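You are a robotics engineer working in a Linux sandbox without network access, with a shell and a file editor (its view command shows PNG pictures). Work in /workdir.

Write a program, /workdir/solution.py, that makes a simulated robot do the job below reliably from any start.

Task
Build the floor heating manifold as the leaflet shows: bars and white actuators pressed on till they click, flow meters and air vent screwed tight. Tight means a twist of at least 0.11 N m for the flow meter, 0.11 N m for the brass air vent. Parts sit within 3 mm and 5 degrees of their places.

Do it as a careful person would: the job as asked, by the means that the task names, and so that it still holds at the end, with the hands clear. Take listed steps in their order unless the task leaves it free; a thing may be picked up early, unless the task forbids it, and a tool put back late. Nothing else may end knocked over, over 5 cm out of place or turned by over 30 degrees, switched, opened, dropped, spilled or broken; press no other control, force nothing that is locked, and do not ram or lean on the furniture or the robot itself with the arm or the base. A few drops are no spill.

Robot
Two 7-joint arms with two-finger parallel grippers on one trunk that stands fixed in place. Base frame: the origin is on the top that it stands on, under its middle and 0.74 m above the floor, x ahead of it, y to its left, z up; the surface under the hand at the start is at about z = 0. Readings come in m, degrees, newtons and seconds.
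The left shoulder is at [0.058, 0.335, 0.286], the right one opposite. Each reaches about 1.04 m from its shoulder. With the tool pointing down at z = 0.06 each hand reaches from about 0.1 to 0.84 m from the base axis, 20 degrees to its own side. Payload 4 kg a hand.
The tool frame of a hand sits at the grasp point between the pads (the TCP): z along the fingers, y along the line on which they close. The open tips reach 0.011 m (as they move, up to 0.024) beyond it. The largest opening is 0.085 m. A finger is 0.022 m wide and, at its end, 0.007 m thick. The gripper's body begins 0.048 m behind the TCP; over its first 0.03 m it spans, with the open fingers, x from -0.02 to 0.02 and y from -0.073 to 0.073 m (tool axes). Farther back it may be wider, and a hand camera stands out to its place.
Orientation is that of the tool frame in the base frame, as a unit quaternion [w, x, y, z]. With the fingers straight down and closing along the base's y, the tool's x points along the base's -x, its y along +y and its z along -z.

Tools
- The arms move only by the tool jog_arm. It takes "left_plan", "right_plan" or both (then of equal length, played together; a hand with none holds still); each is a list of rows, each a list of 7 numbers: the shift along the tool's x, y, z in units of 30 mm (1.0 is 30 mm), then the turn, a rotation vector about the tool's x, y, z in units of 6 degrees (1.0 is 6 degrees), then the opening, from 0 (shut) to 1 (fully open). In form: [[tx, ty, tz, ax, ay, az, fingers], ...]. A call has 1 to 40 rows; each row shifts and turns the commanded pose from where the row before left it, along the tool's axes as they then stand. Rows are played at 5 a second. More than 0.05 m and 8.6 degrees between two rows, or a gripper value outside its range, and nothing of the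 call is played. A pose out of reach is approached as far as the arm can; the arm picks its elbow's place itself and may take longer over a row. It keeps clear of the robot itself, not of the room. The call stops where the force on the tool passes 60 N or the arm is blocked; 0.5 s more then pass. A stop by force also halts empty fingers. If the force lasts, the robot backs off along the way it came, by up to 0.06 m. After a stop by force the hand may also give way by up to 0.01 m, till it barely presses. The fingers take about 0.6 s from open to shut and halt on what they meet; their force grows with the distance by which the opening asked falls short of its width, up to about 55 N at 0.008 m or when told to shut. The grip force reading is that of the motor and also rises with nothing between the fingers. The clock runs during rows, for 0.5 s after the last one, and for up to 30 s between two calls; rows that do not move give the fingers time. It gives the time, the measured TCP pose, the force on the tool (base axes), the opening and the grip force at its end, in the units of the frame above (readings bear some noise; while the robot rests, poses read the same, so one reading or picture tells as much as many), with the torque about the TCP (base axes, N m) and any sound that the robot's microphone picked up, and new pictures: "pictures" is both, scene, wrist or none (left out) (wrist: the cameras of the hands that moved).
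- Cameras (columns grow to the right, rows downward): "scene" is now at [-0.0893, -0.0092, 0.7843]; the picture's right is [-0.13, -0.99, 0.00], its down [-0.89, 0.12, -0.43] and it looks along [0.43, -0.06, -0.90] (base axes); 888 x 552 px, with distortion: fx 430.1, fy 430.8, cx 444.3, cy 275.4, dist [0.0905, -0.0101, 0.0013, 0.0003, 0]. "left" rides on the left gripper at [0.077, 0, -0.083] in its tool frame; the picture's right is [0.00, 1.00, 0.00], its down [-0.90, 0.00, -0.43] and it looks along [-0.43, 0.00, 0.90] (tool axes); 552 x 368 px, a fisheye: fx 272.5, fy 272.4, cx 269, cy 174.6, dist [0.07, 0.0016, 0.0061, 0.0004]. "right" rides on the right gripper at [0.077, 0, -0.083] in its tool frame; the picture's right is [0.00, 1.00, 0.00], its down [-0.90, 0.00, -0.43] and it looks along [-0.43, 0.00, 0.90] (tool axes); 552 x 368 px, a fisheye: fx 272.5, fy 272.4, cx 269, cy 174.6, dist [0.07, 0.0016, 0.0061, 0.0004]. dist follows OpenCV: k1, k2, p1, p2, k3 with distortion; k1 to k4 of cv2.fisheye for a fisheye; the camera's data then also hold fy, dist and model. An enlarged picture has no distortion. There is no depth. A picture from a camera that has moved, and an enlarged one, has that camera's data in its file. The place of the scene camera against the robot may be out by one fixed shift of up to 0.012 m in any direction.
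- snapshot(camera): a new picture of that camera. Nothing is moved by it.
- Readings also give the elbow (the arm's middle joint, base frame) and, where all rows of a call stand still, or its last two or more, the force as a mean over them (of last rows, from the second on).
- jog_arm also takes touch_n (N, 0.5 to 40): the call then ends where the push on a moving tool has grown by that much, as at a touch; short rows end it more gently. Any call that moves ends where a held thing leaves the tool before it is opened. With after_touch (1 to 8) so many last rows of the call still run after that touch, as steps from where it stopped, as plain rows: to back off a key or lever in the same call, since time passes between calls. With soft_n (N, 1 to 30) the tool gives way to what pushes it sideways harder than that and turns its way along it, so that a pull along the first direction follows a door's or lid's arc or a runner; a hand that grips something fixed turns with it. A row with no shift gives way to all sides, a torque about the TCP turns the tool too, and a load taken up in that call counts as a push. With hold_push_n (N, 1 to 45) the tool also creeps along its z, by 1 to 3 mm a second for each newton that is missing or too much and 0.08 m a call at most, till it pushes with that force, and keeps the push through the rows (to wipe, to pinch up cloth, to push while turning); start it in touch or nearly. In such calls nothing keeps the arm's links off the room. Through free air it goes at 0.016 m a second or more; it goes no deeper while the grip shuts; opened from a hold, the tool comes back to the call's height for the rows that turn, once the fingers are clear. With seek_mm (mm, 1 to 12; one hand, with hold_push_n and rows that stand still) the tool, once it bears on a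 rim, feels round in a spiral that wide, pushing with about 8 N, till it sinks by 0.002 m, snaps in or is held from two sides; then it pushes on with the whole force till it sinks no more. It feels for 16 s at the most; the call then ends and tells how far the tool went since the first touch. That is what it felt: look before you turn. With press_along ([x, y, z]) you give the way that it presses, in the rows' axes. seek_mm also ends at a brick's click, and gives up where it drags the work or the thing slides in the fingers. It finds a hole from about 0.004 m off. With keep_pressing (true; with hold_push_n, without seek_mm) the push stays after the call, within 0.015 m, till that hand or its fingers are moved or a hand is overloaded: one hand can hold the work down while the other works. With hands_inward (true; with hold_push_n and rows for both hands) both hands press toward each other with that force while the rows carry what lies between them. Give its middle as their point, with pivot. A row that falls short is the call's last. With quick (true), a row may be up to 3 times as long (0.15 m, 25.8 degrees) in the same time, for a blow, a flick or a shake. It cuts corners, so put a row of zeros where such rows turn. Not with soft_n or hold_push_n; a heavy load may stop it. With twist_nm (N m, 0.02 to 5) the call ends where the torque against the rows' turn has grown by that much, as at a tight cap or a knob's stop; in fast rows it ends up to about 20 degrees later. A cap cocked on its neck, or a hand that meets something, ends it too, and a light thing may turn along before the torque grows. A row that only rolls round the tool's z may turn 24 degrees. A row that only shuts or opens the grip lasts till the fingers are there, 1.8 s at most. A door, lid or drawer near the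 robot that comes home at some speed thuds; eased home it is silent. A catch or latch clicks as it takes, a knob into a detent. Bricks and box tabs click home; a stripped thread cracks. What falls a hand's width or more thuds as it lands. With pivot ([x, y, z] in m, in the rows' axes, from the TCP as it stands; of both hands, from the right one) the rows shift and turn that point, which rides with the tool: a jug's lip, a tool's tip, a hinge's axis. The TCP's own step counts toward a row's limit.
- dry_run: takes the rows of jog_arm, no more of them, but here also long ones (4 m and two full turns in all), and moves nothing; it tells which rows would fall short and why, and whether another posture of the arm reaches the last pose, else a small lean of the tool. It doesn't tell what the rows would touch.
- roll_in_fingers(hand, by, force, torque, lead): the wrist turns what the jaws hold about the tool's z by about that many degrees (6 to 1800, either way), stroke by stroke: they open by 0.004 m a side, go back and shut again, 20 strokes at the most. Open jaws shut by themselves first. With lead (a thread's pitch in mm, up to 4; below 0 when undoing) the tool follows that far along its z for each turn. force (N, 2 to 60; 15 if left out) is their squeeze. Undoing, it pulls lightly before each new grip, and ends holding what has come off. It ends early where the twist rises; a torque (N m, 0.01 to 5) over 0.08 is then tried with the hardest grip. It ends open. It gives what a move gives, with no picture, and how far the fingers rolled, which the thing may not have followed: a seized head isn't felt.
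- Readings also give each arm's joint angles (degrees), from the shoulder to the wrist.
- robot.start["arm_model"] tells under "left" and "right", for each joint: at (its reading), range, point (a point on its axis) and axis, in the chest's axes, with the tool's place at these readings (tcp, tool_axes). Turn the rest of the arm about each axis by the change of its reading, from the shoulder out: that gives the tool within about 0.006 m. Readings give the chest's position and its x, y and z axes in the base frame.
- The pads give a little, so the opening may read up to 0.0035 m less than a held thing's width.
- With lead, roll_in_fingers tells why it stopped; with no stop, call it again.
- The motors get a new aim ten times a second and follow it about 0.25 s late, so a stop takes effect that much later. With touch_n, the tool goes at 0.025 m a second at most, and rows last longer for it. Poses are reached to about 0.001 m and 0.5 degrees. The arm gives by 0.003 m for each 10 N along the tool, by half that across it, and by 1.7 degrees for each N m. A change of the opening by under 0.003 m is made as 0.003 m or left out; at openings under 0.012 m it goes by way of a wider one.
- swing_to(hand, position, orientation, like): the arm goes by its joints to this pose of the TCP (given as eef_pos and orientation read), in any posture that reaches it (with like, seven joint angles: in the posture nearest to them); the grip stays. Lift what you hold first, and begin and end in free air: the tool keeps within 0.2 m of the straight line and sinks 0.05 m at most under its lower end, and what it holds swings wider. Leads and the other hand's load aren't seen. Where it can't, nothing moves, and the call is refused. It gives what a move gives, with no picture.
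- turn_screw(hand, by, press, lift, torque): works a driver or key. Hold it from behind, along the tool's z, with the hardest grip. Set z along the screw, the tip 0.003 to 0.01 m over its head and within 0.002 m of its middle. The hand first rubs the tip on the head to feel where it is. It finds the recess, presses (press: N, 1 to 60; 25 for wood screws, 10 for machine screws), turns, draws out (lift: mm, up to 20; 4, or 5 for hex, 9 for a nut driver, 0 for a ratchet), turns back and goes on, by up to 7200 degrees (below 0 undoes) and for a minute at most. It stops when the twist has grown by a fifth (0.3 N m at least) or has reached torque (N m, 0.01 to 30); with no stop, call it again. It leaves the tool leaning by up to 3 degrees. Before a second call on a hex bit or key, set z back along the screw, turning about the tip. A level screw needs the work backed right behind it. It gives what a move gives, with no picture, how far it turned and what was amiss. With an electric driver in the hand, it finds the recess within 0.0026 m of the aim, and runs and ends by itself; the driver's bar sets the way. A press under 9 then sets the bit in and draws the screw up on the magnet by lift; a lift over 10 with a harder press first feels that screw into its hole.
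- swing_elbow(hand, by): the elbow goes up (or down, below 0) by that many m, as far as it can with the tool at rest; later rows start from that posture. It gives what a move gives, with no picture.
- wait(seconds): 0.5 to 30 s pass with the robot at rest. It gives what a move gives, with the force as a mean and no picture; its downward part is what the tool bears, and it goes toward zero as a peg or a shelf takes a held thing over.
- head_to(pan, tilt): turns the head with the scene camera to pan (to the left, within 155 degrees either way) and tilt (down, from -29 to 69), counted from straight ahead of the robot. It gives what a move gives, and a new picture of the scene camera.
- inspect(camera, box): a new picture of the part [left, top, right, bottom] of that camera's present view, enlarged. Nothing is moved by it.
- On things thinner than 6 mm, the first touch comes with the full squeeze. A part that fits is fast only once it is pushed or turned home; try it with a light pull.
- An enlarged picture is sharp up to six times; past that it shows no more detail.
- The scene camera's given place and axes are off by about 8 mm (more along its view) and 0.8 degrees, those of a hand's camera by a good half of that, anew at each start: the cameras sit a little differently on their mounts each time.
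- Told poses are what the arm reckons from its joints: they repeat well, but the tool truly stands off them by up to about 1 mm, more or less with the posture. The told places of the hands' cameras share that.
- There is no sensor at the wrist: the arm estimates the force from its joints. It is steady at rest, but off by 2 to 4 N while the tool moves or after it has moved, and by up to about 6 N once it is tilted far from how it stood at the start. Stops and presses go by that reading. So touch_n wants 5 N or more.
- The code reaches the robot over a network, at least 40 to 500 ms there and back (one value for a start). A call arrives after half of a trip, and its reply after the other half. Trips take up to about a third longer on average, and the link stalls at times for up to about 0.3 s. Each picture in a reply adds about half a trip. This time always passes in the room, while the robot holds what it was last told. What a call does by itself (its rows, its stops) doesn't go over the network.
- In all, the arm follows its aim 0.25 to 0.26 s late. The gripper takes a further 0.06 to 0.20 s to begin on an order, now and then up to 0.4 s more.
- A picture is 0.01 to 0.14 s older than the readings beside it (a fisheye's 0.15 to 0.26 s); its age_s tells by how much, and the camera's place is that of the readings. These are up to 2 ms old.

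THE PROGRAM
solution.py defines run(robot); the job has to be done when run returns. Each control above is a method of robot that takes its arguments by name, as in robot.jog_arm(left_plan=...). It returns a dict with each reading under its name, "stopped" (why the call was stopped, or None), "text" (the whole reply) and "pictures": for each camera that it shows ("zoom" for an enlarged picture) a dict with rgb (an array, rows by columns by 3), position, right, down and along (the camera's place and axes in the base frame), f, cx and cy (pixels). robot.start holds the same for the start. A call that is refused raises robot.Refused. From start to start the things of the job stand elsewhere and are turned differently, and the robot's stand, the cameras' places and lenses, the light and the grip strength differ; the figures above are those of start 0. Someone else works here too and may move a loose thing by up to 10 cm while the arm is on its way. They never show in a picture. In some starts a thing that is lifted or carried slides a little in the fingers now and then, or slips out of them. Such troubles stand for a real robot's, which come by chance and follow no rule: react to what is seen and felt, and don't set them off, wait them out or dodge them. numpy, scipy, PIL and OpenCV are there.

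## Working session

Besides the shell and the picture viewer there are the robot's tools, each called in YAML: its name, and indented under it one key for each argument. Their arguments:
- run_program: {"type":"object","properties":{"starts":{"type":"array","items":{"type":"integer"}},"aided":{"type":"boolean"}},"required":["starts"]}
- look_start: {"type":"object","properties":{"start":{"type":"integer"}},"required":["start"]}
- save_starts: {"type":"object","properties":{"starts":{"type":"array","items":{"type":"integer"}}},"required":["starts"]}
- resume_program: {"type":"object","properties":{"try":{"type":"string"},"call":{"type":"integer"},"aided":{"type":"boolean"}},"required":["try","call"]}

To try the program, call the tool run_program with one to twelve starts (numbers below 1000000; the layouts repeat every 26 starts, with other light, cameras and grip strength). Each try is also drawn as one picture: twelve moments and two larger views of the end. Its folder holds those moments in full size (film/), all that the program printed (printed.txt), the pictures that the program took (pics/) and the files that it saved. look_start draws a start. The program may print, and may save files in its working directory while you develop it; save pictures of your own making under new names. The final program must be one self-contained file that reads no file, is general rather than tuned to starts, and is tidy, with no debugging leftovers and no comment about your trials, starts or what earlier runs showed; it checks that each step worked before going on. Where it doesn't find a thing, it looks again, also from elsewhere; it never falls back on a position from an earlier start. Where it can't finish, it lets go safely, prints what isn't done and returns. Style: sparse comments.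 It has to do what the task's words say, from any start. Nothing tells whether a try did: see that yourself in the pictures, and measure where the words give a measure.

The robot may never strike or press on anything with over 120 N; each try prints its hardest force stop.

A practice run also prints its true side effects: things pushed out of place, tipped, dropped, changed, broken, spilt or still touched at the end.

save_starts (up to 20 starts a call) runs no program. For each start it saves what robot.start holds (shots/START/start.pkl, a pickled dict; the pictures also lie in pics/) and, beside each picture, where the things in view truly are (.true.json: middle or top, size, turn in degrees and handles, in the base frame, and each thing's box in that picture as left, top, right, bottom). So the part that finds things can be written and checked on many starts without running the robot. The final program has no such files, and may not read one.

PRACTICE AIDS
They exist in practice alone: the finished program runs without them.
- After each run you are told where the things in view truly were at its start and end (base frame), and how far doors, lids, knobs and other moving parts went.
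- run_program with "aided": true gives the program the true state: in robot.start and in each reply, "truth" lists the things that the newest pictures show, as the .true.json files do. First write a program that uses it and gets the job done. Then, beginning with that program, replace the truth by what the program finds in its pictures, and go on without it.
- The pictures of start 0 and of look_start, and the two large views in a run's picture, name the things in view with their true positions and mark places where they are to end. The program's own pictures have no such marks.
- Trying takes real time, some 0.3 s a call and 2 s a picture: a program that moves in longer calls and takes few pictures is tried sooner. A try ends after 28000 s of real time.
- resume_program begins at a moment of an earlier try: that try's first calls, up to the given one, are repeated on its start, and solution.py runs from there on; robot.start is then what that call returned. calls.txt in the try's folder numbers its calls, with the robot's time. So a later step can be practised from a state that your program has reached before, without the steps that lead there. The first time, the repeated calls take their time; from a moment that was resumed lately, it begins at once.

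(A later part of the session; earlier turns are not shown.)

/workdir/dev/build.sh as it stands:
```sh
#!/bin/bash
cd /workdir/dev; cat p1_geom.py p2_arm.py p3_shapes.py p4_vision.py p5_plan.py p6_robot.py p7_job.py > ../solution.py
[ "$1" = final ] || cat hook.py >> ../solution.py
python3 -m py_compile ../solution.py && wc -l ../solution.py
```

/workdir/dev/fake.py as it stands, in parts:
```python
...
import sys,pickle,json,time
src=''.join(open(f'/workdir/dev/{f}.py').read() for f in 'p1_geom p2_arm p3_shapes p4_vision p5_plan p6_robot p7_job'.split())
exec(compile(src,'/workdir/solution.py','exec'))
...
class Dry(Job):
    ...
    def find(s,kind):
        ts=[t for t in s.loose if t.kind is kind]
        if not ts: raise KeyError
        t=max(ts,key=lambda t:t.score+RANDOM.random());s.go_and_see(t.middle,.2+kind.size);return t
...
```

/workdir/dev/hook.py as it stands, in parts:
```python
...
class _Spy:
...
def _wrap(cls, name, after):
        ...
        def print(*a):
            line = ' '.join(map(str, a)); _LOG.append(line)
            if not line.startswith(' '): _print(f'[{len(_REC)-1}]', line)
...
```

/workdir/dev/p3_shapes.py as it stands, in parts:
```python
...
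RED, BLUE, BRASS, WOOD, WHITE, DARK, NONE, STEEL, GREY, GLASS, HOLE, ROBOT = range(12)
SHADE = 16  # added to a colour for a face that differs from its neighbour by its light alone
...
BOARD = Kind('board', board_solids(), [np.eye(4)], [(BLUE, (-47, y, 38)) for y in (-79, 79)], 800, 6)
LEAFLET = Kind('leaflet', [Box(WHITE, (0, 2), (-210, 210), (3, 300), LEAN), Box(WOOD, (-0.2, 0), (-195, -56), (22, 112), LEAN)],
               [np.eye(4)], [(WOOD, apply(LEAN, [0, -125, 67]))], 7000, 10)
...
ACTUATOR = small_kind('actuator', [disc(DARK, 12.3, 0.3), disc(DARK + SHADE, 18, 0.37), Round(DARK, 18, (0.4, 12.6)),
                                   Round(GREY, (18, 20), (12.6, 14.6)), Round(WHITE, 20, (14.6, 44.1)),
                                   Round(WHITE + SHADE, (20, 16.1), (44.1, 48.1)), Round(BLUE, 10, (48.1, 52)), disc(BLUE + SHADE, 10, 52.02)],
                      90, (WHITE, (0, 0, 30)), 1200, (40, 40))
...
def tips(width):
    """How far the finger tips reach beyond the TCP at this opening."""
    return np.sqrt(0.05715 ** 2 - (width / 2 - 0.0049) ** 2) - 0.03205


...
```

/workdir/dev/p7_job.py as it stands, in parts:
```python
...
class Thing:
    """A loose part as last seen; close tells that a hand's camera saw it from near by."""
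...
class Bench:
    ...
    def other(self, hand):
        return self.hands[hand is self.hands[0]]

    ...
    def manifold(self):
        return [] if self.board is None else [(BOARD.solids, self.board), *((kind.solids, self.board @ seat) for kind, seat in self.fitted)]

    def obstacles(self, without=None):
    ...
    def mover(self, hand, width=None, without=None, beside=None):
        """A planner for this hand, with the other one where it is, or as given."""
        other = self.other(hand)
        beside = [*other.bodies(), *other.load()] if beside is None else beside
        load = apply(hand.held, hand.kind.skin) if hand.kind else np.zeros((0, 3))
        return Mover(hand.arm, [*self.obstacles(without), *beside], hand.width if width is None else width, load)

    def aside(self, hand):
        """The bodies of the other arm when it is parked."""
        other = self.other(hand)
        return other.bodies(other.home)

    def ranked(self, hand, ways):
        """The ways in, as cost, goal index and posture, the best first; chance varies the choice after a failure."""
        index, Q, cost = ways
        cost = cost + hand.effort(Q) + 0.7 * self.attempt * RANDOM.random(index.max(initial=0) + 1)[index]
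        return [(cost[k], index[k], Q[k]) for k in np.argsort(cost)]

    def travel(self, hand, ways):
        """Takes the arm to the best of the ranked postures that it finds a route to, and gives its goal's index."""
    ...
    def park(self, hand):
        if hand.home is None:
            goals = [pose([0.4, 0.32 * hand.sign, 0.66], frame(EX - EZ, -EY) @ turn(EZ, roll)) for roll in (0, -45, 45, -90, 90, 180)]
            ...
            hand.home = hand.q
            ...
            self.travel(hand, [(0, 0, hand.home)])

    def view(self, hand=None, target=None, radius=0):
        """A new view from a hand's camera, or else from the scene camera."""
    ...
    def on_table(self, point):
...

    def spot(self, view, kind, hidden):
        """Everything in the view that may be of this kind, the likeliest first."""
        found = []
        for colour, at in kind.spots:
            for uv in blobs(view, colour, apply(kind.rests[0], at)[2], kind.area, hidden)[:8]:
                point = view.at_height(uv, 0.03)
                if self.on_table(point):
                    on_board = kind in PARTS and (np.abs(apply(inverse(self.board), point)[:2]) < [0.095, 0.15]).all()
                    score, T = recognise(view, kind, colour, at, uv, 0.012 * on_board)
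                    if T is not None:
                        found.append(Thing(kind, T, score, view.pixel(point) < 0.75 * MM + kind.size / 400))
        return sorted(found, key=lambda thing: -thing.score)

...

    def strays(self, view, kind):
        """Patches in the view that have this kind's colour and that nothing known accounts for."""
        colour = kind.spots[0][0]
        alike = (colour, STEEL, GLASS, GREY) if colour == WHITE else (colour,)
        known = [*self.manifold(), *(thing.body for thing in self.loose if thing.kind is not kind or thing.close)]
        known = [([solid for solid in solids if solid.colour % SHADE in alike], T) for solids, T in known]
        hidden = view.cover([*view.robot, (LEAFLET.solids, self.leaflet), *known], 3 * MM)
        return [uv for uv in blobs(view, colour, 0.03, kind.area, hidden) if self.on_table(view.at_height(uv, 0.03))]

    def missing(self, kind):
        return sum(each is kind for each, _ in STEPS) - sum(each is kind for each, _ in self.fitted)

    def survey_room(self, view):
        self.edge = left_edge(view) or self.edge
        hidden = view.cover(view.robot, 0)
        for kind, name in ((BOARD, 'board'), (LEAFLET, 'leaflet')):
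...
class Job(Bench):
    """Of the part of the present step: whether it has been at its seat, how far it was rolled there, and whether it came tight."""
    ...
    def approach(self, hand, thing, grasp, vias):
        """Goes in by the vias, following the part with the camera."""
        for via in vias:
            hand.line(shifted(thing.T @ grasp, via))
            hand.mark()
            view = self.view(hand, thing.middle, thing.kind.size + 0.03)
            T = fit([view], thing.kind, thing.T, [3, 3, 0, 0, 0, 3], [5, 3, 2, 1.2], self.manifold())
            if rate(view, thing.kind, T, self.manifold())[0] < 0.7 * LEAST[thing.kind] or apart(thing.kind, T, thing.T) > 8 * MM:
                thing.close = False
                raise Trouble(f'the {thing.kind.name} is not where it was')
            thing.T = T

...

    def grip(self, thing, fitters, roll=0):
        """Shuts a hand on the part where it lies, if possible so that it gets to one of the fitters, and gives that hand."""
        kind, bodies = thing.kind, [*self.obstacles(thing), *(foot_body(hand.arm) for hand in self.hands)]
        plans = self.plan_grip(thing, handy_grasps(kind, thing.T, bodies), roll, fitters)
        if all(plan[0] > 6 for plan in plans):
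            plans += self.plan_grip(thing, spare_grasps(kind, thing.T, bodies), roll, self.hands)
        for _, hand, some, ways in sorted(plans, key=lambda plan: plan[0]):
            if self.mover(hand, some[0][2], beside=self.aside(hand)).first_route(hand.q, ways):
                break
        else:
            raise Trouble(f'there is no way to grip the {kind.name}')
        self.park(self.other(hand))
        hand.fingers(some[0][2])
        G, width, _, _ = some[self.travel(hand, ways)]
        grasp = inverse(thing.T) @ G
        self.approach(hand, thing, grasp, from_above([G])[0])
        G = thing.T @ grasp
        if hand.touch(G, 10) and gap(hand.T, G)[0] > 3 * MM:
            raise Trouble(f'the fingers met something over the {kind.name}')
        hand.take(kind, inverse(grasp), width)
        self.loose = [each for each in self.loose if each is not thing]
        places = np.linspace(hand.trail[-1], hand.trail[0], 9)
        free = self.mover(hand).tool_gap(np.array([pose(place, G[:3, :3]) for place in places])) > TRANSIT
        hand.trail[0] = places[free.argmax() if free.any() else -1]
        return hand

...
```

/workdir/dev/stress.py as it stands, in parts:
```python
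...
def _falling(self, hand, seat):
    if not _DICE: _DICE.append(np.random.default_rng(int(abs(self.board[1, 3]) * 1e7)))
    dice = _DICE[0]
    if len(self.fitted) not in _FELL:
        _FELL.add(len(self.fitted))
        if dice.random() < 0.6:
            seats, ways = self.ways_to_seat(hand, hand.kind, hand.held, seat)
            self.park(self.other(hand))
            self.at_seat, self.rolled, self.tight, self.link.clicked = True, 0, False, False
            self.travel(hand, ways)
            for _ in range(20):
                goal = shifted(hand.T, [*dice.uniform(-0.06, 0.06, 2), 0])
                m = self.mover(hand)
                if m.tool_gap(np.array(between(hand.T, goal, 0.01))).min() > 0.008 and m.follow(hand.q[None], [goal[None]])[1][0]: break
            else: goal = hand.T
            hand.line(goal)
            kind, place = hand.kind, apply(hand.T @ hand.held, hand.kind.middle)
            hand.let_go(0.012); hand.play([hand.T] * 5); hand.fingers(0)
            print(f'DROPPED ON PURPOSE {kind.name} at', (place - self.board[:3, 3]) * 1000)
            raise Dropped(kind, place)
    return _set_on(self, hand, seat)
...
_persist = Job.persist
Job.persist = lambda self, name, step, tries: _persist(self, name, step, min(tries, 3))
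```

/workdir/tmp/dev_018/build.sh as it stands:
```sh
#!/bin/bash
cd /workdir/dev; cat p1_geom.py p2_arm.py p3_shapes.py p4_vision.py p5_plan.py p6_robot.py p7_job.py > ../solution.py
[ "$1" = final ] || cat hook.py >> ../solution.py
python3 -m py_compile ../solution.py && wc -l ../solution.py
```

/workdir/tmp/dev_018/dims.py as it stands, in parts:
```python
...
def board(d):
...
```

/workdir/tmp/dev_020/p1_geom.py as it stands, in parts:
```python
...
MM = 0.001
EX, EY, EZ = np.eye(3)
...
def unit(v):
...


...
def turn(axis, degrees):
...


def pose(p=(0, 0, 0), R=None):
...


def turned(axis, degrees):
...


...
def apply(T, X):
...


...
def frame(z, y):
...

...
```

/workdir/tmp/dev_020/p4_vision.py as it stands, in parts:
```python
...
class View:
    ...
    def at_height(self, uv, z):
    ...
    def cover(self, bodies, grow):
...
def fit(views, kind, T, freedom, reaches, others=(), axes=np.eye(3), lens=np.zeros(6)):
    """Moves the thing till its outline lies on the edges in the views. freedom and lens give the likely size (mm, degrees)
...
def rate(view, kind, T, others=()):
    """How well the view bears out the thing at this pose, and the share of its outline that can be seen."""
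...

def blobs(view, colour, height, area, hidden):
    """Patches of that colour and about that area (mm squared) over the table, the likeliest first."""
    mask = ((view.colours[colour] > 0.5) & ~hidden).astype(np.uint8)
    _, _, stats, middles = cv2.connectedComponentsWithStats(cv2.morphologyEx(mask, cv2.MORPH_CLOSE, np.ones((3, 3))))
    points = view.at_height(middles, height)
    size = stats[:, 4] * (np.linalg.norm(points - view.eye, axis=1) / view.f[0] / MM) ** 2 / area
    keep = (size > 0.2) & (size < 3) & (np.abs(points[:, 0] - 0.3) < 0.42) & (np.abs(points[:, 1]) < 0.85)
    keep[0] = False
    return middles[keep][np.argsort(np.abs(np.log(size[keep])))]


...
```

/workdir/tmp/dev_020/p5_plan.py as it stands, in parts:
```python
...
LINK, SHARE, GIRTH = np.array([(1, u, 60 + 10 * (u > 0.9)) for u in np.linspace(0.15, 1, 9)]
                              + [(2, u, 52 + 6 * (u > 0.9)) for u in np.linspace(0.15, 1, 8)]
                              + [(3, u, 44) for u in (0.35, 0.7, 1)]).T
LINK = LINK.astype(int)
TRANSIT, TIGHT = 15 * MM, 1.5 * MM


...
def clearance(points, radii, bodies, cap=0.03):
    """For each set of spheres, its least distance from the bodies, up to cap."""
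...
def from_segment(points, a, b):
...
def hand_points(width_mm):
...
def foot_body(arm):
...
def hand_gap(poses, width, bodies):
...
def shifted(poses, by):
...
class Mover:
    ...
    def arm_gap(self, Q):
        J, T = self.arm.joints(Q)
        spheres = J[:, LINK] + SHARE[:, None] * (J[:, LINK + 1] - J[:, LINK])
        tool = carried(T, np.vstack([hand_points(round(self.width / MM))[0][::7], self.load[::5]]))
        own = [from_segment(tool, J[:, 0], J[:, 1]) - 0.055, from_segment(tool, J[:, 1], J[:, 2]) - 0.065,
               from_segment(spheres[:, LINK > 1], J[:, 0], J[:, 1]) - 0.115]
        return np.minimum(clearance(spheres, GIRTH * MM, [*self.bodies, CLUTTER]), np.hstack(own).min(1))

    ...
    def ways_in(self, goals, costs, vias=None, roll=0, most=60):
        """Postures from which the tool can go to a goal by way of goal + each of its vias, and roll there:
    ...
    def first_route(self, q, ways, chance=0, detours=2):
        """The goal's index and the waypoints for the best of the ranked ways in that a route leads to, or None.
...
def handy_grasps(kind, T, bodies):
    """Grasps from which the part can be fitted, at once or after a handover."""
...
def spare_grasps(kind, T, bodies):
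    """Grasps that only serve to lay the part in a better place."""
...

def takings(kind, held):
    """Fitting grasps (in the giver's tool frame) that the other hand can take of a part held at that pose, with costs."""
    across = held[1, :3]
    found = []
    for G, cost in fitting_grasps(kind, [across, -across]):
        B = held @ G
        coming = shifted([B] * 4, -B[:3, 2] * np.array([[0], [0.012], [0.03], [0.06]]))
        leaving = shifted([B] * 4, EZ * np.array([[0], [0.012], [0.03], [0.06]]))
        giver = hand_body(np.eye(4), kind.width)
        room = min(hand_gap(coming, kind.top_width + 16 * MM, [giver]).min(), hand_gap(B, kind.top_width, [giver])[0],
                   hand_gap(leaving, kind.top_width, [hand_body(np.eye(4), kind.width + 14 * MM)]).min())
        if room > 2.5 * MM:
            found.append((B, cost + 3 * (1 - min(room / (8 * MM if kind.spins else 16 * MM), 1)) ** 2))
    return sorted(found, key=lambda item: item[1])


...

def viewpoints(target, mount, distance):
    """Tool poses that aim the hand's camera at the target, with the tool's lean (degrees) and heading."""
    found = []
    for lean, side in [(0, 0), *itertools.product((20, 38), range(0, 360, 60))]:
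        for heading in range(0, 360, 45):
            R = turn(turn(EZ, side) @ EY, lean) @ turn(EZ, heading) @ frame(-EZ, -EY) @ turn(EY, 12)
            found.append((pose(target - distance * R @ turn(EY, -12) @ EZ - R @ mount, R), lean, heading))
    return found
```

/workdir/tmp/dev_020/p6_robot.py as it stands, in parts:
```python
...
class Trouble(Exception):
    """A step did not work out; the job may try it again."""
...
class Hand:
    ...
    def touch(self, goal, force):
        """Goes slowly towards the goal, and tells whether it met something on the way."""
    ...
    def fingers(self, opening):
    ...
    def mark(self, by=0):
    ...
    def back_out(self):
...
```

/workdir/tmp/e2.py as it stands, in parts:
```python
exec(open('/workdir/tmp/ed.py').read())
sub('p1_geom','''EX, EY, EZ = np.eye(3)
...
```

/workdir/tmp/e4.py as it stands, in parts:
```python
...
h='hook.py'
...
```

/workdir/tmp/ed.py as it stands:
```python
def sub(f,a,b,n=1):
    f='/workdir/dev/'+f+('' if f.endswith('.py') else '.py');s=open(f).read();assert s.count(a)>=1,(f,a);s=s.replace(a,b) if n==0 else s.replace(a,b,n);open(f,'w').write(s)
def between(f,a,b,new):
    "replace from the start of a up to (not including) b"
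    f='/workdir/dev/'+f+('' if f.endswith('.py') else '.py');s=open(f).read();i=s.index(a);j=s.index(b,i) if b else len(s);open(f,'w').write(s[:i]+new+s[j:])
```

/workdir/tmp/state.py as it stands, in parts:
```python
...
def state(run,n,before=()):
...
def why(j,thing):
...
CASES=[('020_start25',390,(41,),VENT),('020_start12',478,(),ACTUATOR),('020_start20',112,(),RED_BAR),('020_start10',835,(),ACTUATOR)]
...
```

```bash
cd /workdir && cp -r dev tmp/dev_021pre && cat > tmp/e1.py <<'E'
exec(open('/workdir/tmp/ed.py').read())
# elbow height
sub('p5_plan',"""               from_segment(spheres[:, LINK > 1], J[:, 0], J[:, 1]) - 0.115]""",
"""               from_segment(spheres[:, LINK > 1], J[:, 0], J[:, 1]) - 0.115, J[:, 2, 2:] - LOWEST_ELBOW]""")
sub('p5_plan',"TRANSIT, TIGHT = 15 * MM, 1.5 * MM\n","TRANSIT, TIGHT, LOWEST_ELBOW = 15 * MM, 1.5 * MM, 0.45\n")
# pushes
sub('p5_plan',"def takings(kind, held):",'''def slides(kind, T, bodies):
    """The best few shifts that bring the part at T freely to a roomier place, with their costs; lengthwise is best."""
    axis, lengths, found = T[:3, 2 * kind.spins], np.arange(0, 0.3, 0.015), []
    for way in (turn(EZ, yaw) @ EX for yaw in range(0, 360, 10)):
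        shifts = lengths[:, None] * way
        gaps = clearance(apply(T, kind.skin) + 4 * MM * EZ + shifts[:, None], 0, bodies)
        middles = apply(T, kind.middle) + shifts
        costs = lengths / 0.1 - clearance(middles[:, None], kind.width / 2, bodies, 0.05) / 0.01
        costs += (np.cross(axis, way)[2] / 0.4) ** 2 + (((middles[:, :2] - [0.28, 0]) / [0.15, 0.45]) ** 2).sum(1)
        costs[(np.minimum.accumulate(gaps) < min(gaps[0], 0) - 2 * MM) | (lengths < 0.04)] = np.inf
        found.append((shifts[costs.argmin()], costs.min()))
    return sorted((item for item in found if item[1] < np.inf), key=lambda item: item[1])[:6]


def pushes(kind, T, bodies):
    """Ways to make these slides with shut fingers: the tool's pose behind the part, its shift from there, and the cost."""
    points, middle, found = apply(T, kind.skin), apply(T, kind.middle), []
    for (shift, cost), (lean, R) in itertools.product(slides(kind, T, bodies), tool_leans()):
        way = unit(shift)
        G = pose(middle + way * (((points - middle) @ way).min() - 0.025) - tips(0) * R[:, 2], R)
        G = shifted(G, (points[:, 2].min() - apply(G, hand_points(0)[0])[:, 2].min()) * EZ)
        found += [(shifted(G, z * MM * EZ), shift + 0.02 * way, cost + (lean / 30) ** 2 + z / 10) for z in (4, 15)]
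    starts = np.array([G for G, _, _ in found]).reshape(-1, 4, 4)
    gaps = np.minimum(*(hand_gap(shifted(starts, -back * starts[:, :3, 2]), 0, [(kind.solids, T)]) for back in (0, 0.03)))
    return list(itertools.compress(found, gaps > 4 * MM))


def takings(kind, held):''')
between('p5_plan','def viewpoints(target',None,'''def tool_leans():
    """Attitudes of the tool that point down, more or less, at all headings, with their leans (degrees)."""
    leans = [(0, 0), *itertools.product((20, 38), range(0, 360, 60))]
    return [(lean, turn(turn(EZ, side) @ EY, lean) @ turn(EZ, heading) @ frame(-EZ, -EY)) for lean, side in leans for heading in range(0, 360, 45)]


def viewpoints(target, mount, distance):
    """Tool poses that aim the hand's camera at the target, with the lean of its view and its heading (degrees)."""
    return [(pose(target - distance * R[:, 2] - R @ turn(EY, 12) @ mount, R @ turn(EY, 12)), lean, 45 * (k % 8))
            for k, (lean, R) in enumerate(tool_leans())]
''')
sub('p5_plan','''    """Attitudes of the tool that point down, more or less, at all headings, with their leans (degrees)."""
    leans = [(0, 0), *itertools.product((20, 38), range(0, 360, 60))]
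    return [(lean, turn(turn(EZ, side) @ EY, lean) @ turn(EZ, heading) @ frame(-EZ, -EY)) for lean, side in leans for heading in range(0, 360, 45)]
''','''    """Attitudes of the tool that point down, more or less, with their leans and headings (degrees)."""
    leans = [(0, 0), *itertools.product((20, 38), range(0, 360, 60))]
    return [(turn(turn(EZ, side) @ EY, lean) @ turn(EZ, heading) @ frame(-EZ, -EY), lean, heading)
            for lean, side in leans for heading in range(0, 360, 45)]
''')
sub('p5_plan','''R @ turn(EY, 12)), lean, 45 * (k % 8))
            for k, (lean, R) in enumerate(tool_leans())]''','''R @ turn(EY, 12)), lean, heading)
            for R, lean, heading in tool_leans()]''')
sub('p5_plan',"for (shift, cost), (lean, R) in itertools","for (shift, cost), (R, lean, _) in itertools")
# job
sub('p7_job',"""            view = self.view(hand, thing.middle, thing.kind.size + 0.03)
            T = fit(""","""            view = self.view(hand, thing.middle, thing.kind.size + 0.03)
            if rate(view, thing.kind, thing.T, self.manifold())[1] < 0.2:
                continue
            T = fit(""")
sub('p7_job',"""        else:
            raise Trouble(f'there is no way to grip the {kind.name}')
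""","""        else:
            if thing in self.loose:
                self.shove(thing, bodies)
            raise Trouble(f'there was no way to grip the {kind.name}')
""")
sub('p7_job',"    def grip(self, thing, fitters, roll=0):",'''    def shove(self, thing, bodies):
        """Slides the part to a roomier place with shut fingers, if there is a way."""
        choices = pushes(thing.kind, thing.T, bodies)
        goals, costs = [shifted(G, shift) for G, shift, _ in choices], [cost for _, _, cost in choices]
        vias = np.array([[-shift - 0.11 * G[:3, 2], -shift, -shift * 2 / 3, -shift / 3] for G, shift, _ in choices]).reshape(-1, 4, 3)
        for hand in sorted(self.hands, key=lambda hand: np.linalg.norm(hand.arm.shoulder - thing.middle)):
            ways = self.ranked(hand, self.mover(hand, 0, thing, self.aside(hand)).ways_in(goals, costs, vias))
            if self.mover(hand, 0, beside=self.aside(hand)).first_route(hand.q, ways):
                self.park(self.other(hand))
                hand.fingers(0)
                G, shift, _ = choices[self.travel(hand, ways)]
                for goal in (G, shifted(G, shift)):
                    hand.mark()
                    if hand.touch(goal, 14):
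                        break
                thing.T, thing.close = shifted(thing.T, (hand.T - G)[:3, 3] * [1, 1, 0]), False
                return hand.back_out()

    def grip(self, thing, fitters, roll=0):''')
E
python3 tmp/e1.py && cat > tmp/t_push.py <<'E'
exec(open("/workdir/tmp/state.py").read().rsplit("if __name__",1)[0])
def tryit(j,th):
    bodies=[*j.obstacles(th),*(foot_body(h.arm) for h in j.hands)]
    t=time.process_time();print('  slides',[((s*1000).round(),round(c,1)) for s,c in slides(th.kind,th.T,bodies)])
    ch=pushes(th.kind,th.T,bodies);print('  pushes',len(ch),time.process_time()-t)
    goals, costs = [shifted(G, shift) for G, shift, _ in ch], [cost for _, _, cost in ch]
    vias = np.array([[-shift - 0.11 * G[:3, 2], -shift, -shift * 2 / 3, -shift / 3] for G, shift, _ in ch]).reshape(-1, 4, 3)
    for hand in j.hands:
        ways = j.ranked(hand, j.mover(hand, 0, th, j.aside(hand)).ways_in(goals, costs, vias))
        r=j.mover(hand, 0, beside=j.aside(hand)).first_route(hand.home, ways)
        print('   ',hand.side,len(ways),r and (ch[r[0]][0][:3,3]*1000,ch[r[0]][0][:3,2]*10,ch[r[0]][1]*1000),round(time.process_time()-t,1))
        if r:
            T=shifted(th.T,ch[r[0]][1]-.02*unit(ch[r[0]][1]));print('      then grasps',len(handy_grasps(th.kind,T,bodies)),len(spare_grasps(th.kind,T,bodies)))
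if __name__=='__main__':
  for run_,n,before,kind in CASES:
    j,V=state(run_,n);th=[t for t in j.loose if t.kind is kind and t.close][0];print(run_,th.middle*1000,'board',j.board[:3,3]*1000);tryit(j,th)
  j,V=state('020_start17',523);t=[t for t in V[523]['truth'] if 'actuator' in t['name']];print(t)
  c=min(t,key=lambda t:np.linalg.norm(t['centre']-j.board[:3,3]) if t['tilt']>100 else 9)['centre']
  th=Thing(ACTUATOR,pose(c)@turned(EX,180)@pose(-ACTUATOR.middle),1,True);j.loose=[th];print(th.middle*1000,j.board[:3,3]*1000);why(j,th);tryit(j,th)
E
OPENBLAS_NUM_THREADS=1 timeout 550 python3 tmp/t_push.py 2>&1 | cut -c1-330
```

```text
020_start25 [ 407.4 -201.3   14.7] board [ 295.3 -174.9    0. ]
  slides [(array([  -0., -225.,    0.]), np.float64(-1.1)), (array([  0., 285.,   0.]), np.float64(-0.2)), (array([  44., -251.,    0.]), np.float64(0.1)), (array([13., 74.,  0.]), np.float64(0.2)), (array([15., 42.,  0.]), np.float64(0.6)), (array([ 15., -42.,   0.]), np.float64(0.7))]
  pushes 1158 1.1731941799999999
    left 12 (array([ 411.7, -246.4,   42.6]), array([-1.7, -3. , -9.4]), array([  0., 305.,   0.])) 5.0
      then grasps 11 49
    right 91 (array([ 411.7, -156.3,   42.6]), array([-1.7,  3. , -9.4]), array([  -0., -245.,    0.])) 10.5
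      then grasps 19 65
020_start12 [ 125.1 -316.2   20. ] board [ 294.8 -174.9    0. ]
  slides [(array([ 0., 90.,  0.]), np.float64(-2.5)), (array([ 31., -85.,   0.]), np.float64(-2.5)), (array([-18., 103.,   0.]), np.float64(-2.4)), (array([  18., -103.,    0.]), np.float64(-2.2)), (array([ 45., -78.,   0.]), np.float64(-2.2)), (array([ 67., -80.,   0.]), np.float64(-1.5))]
  pushes 990 1.072304471999999
    left 0 None 2.7
    right 14 (array([ 122.2, -266.3,   42.4]), array([-6.2,  0. , -7.9]), array([  37.6, -103.4,    0. ])) 12.8
      then grasps 11 57
020_start20 [400.5  20.9  17.1] board [245.3  75.8   0. ]
  slides [(array([-49., 281.,   0.]), np.float64(-1.4)), (array([  -0., -270.,    0.]), np.float64(-1.3)), (array([  0., 285.,   0.]), np.float64(-0.4)), (array([ -8., -44.,   0.]), np.float64(0.2))]
  pushes 690 4.721109155000001
    left 531 (array([400.5, 170.3,  28.9]), array([  0.,   0., -10.]), array([  -0., -290.,    0.])) 7.8
      then grasps 14 26
    right 478 (array([400.5, 170.3,  28.9]), array([  0.,   0., -10.]), array([  -0., -290.,    0.])) 12.1
      then grasps 14 26
020_start10 [89.1 19.7 20. ] board [ 295.1 -174.6    0. ]
  slides [(array([ 0., 60.,  0.]), np.float64(-2.7)), (array([10., 59.,  0.]), np.float64(-2.7)), (array([ 16., -89.,   0.]), np.float64(-2.5)), (array([15., 42.,  0.]), np.float64(-2.4)), (array([  -0., -105.,    0.]), np.float64(-2.3)), (array([ 26., -70.,   0.]), np.float64(-2.3))]
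  pushes 972 0.9482124760000019
    left 278 (array([ 97.6, -31.3,  31.2]), array([-3.4,  0. , -9.4]), array([ 0., 80.,  0.])) 3.2
      then grasps 13 51
    right 278 (array([ 97.6, -31.3,  31.2]), array([-3.4,  0. , -9.4]), array([ 0., 80.,  0.])) 8.5
      then grasps 13 51
[{'name': 'valve actuator', 'centre': [0.248, -0.025, 0.092], 'size': [0.04, 0.04, 0.052], 'yaw': 149.0, 'tilt': 0, 'foot_top_z': [0.066, 0.118]}, {'name': 'valve actuator', 'centre': [0.292, -0.133, 0.038], 'size': [0.04, 0.04, 0.052], 'yaw': 164.0, 'tilt': 180, 'foot_top_z': [0.012, 0.064]}, {'name': 'valve actuator', 'centre'
[ 292. -133.   38.] [295.6 -74.7   0. ]
  handy_grasps 0 with table only 36
  spare_grasps 0 with table only 120
  slides [(array([ -29., -162.,    0.]), np.float64(-2.9)), (array([  -0., -165.,    0.]), np.float64(-2.9)), (array([  29., -162.,    0.]), np.float64(-2.8)), (array([  0., 285.,   0.]), np.float64(-2.0)), (array([ 8., 44.,  0.]), np.float64(-0.1)), (array([-8., 44.,  0.]), np.float64(0.4))]
  pushes 724 1.6880072499999983
    left 74 (array([292., -88.,  52.]), array([  0.,   0., -10.]), array([  -0., -185.,    0.])) 4.1
      then grasps 36 90
    right 54 (array([292., -88.,  52.]), array([  0.,   0., -10.]), array([  -0., -185.,    0.])) 14.4
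      then grasps 36 90
```

```bash
cd /workdir && python3 tmp/pv.py 020_start17 521 523
```

```text
(no output)
```

View /workdir/tmp/m.png

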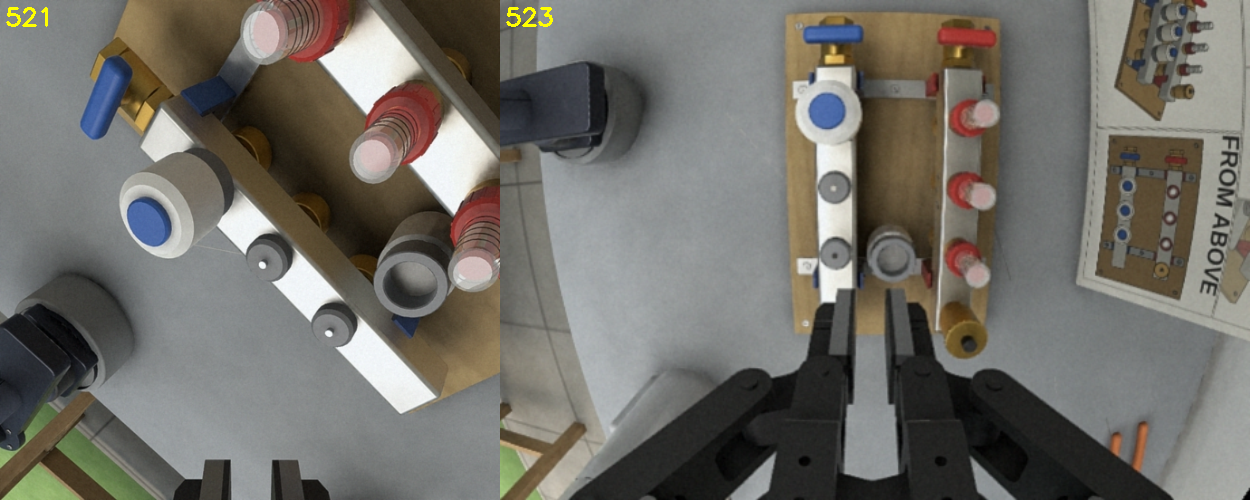

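```bash
cd /workdir && cat > tmp/e2.py <<'E'
exec(open('/workdir/tmp/ed.py').read())
sub('p4_vision','''def blobs(view, colour, height, area, hidden):
    """Patches of that colour and about that area (mm squared) over the table, the likeliest first."""
    mask = ((view.colours[colour] > 0.5) & ~hidden).astype(np.uint8)
    _, _, stats, middles = cv2.connectedComponentsWithStats(cv2.morphologyEx(mask, cv2.MORPH_CLOSE, np.ones((3, 3))))
''','''def blobs(view, mask, height, area):
    """Patches of the mask that have about that area (mm squared) and lie over the table, the likeliest first."""
    mask = cv2.morphologyEx(mask.astype(np.uint8), cv2.MORPH_CLOSE, np.ones((3, 3)))
    _, _, stats, middles = cv2.connectedComponentsWithStats(mask)
''')
sub('p7_job',"for uv in blobs(view, colour, apply(kind.rests[0], at)[2], kind.area, hidden)[:8]:","for uv in blobs(view, (view.colours[colour] > 0.5) & ~hidden, apply(kind.rests[0], at)[2], kind.area)[:8]:")
between('p7_job','    def strays(self','    def missing(','''    def strays(self, view, kind):
        """Patches in the view that have this kind's colour and that nothing known accounts for."""
        colour = kind.spots[0][0]
        mask, alike = view.colours[colour] > 0.5, (colour,)
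        if colour == WHITE:
            # In the shade on the board, white is known only by not being wood.
            mask |= view.cover([(BOARD.solids[:1], self.board)], -4 * MM) & (view.colours[WOOD] < 0.2)
            alike = WHITE, STEEL, GLASS, GREY, RED, BLUE, DARK, HOLE
        known = [*self.manifold(), *(thing.body for thing in self.loose if thing.kind is not kind or thing.close)]
        known = [([solid for solid in solids if solid.colour % SHADE in alike], T) for solids, T in known]
        mask &= ~view.cover([*view.robot, (LEAFLET.solids, self.leaflet), *known], 3 * MM)
        spots = blobs(view, mask, 0.03, kind.area)
        return [uv for uv, point in zip(spots, view.at_height(spots, 0.03)) if self.on_table(point) and point[0] > 0]

''')
E
python3 tmp/e2.py; grep -n "blobs(" dev/p*.py tmp/t_close.py tmp/t_askew.py; cat tmp/t_close.py | head -30 | cut -c1-200; OPENBLAS_NUM_THREADS=1 python3 tmp/t_askew.py 020_start17 actuator 523 521 2>&1 | tail
```

```text
dev/p4_vision.py:239:def blobs(view, mask, height, area):
dev/p7_job.py:139:            for uv in blobs(view, (view.colours[colour] > 0.5) & ~hidden, apply(kind.rests[0], at)[2], kind.area)[:8]:
dev/p7_job.py:177:        spots = blobs(view, mask, 0.03, kind.area)
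exec(open('/workdir/tmp/vw.py').read())
def job_for(o):
    class J(Job):
        def __init__(s): pass
    j=J();j.board=o['board'];j.leaflet=o['leaflet'];j.edge=o['board'][1,3]+.625;j.fitted=STEPS[:o['fitted']];j.loose=[];j.attempt=0;j.hands=[];return j
def obs(run,n,V):
    o=V[n];o=dict(o,pic=dict(o['pic'],rgb=cv2.imdecode(o['pic']['rgb'],1)));v=mk(o);v.robot.append((mast_solids(o['pan']),np.eye(4)));v.tell_brass_from([(BOARD.solids[:1],o['board'])]);j=job_for(o);_T
    return j,v
if __name__=='__main__':
  for run,ns,name in (('018_start9',(43,44,46,47,122),'red bar'),('018_start11',range(91,100),'blue bar'),('018_start12',(42,295,311,315),'air vent'),('018_start9',(41,906,911,916),'air vent')):
    V=views(run)
    for n in ns:
        if n not in V: continue
        j,v=obs(run,n,V)
        print(run,n,[(t.kind.name,round(float(t.score),2),bool(t.close),'px %.2f'%(v.pixel(t.middle)*1000),'share %.2f'%rate(v,t.kind,t.T)[1],_err(t.kind,t.T)) for t in j.loose if t.kind.name==name])
020_start17 [523, 521] [array([27., -5., 34.]), array([41., -7., 29.])]
    523 [ 291.4 -126.2   30. ] 0.40 err [ -3.7  -7.2 -16.1] tilt 166.3/180 4.7s
    521 [ 284.6 -127.3   30. ] 0.45 err [-10.2  -2.3  -3.6] tilt 151.8/180 4.7s
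    521 [  24.3 -215.    30. ] 0.02 err [-227.3  -53.8   24. ] tilt 135.5/180 3.1s
```

```bash
cd /workdir && cat >> dev/hook.py <<'E'
_wrap(Job, 'shove', lambda s, r, t, b: f'{t.kind.name} to {t.middle*1000}')
E
cat > dev/stress2.py <<'E'


# ---- dev: pushes some parts before they are gripped, to exercise shove
_grip, _SHOVED = Job.grip, set()
def _shoving(self, thing, fitters, roll=0):
    if len(self.fitted) not in _SHOVED and thing in self.loose and len(self.fitted) in (1, 2, 5, 6):
        _SHOVED.add(len(self.fitted))
        print('SHOVED ON PURPOSE', thing.kind.name, thing.middle * 1000)
        self.shove(thing, [*self.obstacles(thing), *(foot_body(hand.arm) for hand in self.hands)])
        thing = self.find(thing.kind)
        print('   found again', thing.middle * 1000)
    return _grip(self, thing, fitters, roll)
Job.grip = _shoving
E
dev/build.sh; sed -n 1,12p dev/fake.py | cut -c1-160; (OPENBLAS_NUM_THREADS=1 timeout 560 python3 dev/fake.py 10 > tmp/f10.txt 2>&1 & OPENBLAS_NUM_THREADS=1 timeout 560 python3 dev/fake.py 18 > tmp/f18.txt 2>&1; wait); grep -hv takes tmp/f10.txt tmp/f18.txt | tail -20 | cut -c1-200
```

```text
2003 ../solution.py
# kinematic stand-in for the robot: catches plain errors and planning failures; vision is replaced by the layout's truth
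import sys,pickle,json,time
src=''.join(open(f'/workdir/dev/{f}.py').read() for f in 'p1_geom p2_arm p3_shapes p4_vision p5_plan p6_robot p7_job'.split())
exec(compile(src,'/workdir/solution.py','exec'))
np.set_printoptions(suppress=True,precision=1,linewidth=200)
NAMES={'red manifold bar':RED_BAR,'blue manifold bar':BLUE_BAR,'flow meter':METER,'valve actuator':ACTUATOR,'brass air vent':VENT}

class Refused(Exception): pass
class Fake:
    Refused=Refused
    def __init__(s,i):
        s.start=pickle.load(open(f'/workdir/shots/{i}/start.pkl','rb'));s.st={k:v for k,v in s.start.items() if k!='pictures'}
layout 10 edge 0.45
   HIGH hand_over actuator left [340. 347. 352. 359. 359.] [ 221.  -353.6   98.4] [ 79.  54.  -0.  61.   8.  51. -26.] -> [280.  71. 110.] [  6.  40.  -0. 130. -64.  56. -12.]
    missing actuator
  calls 361 swing s 298 time 122 carry n 82 [ 93. 132. 181. 359.]
layout 18 edge 0.36
  calls 375 swing s 282 time 127 carry n 84 [ 93. 126. 176. 181.]
```

```bash
cd /workdir && sed -i 's/min(tries, 3)/min(tries, 5)/; s/dice.random() < 0.6/dice.random() < 0.5/' dev/stress.py && dev/build.sh && cat dev/stress.py dev/stress2.py >> solution.py && python3 -m py_compile solution.py && rm -rf tmp/dev_021 && cp -r dev tmp/dev_021
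```

```text
2003 ../solution.py
```

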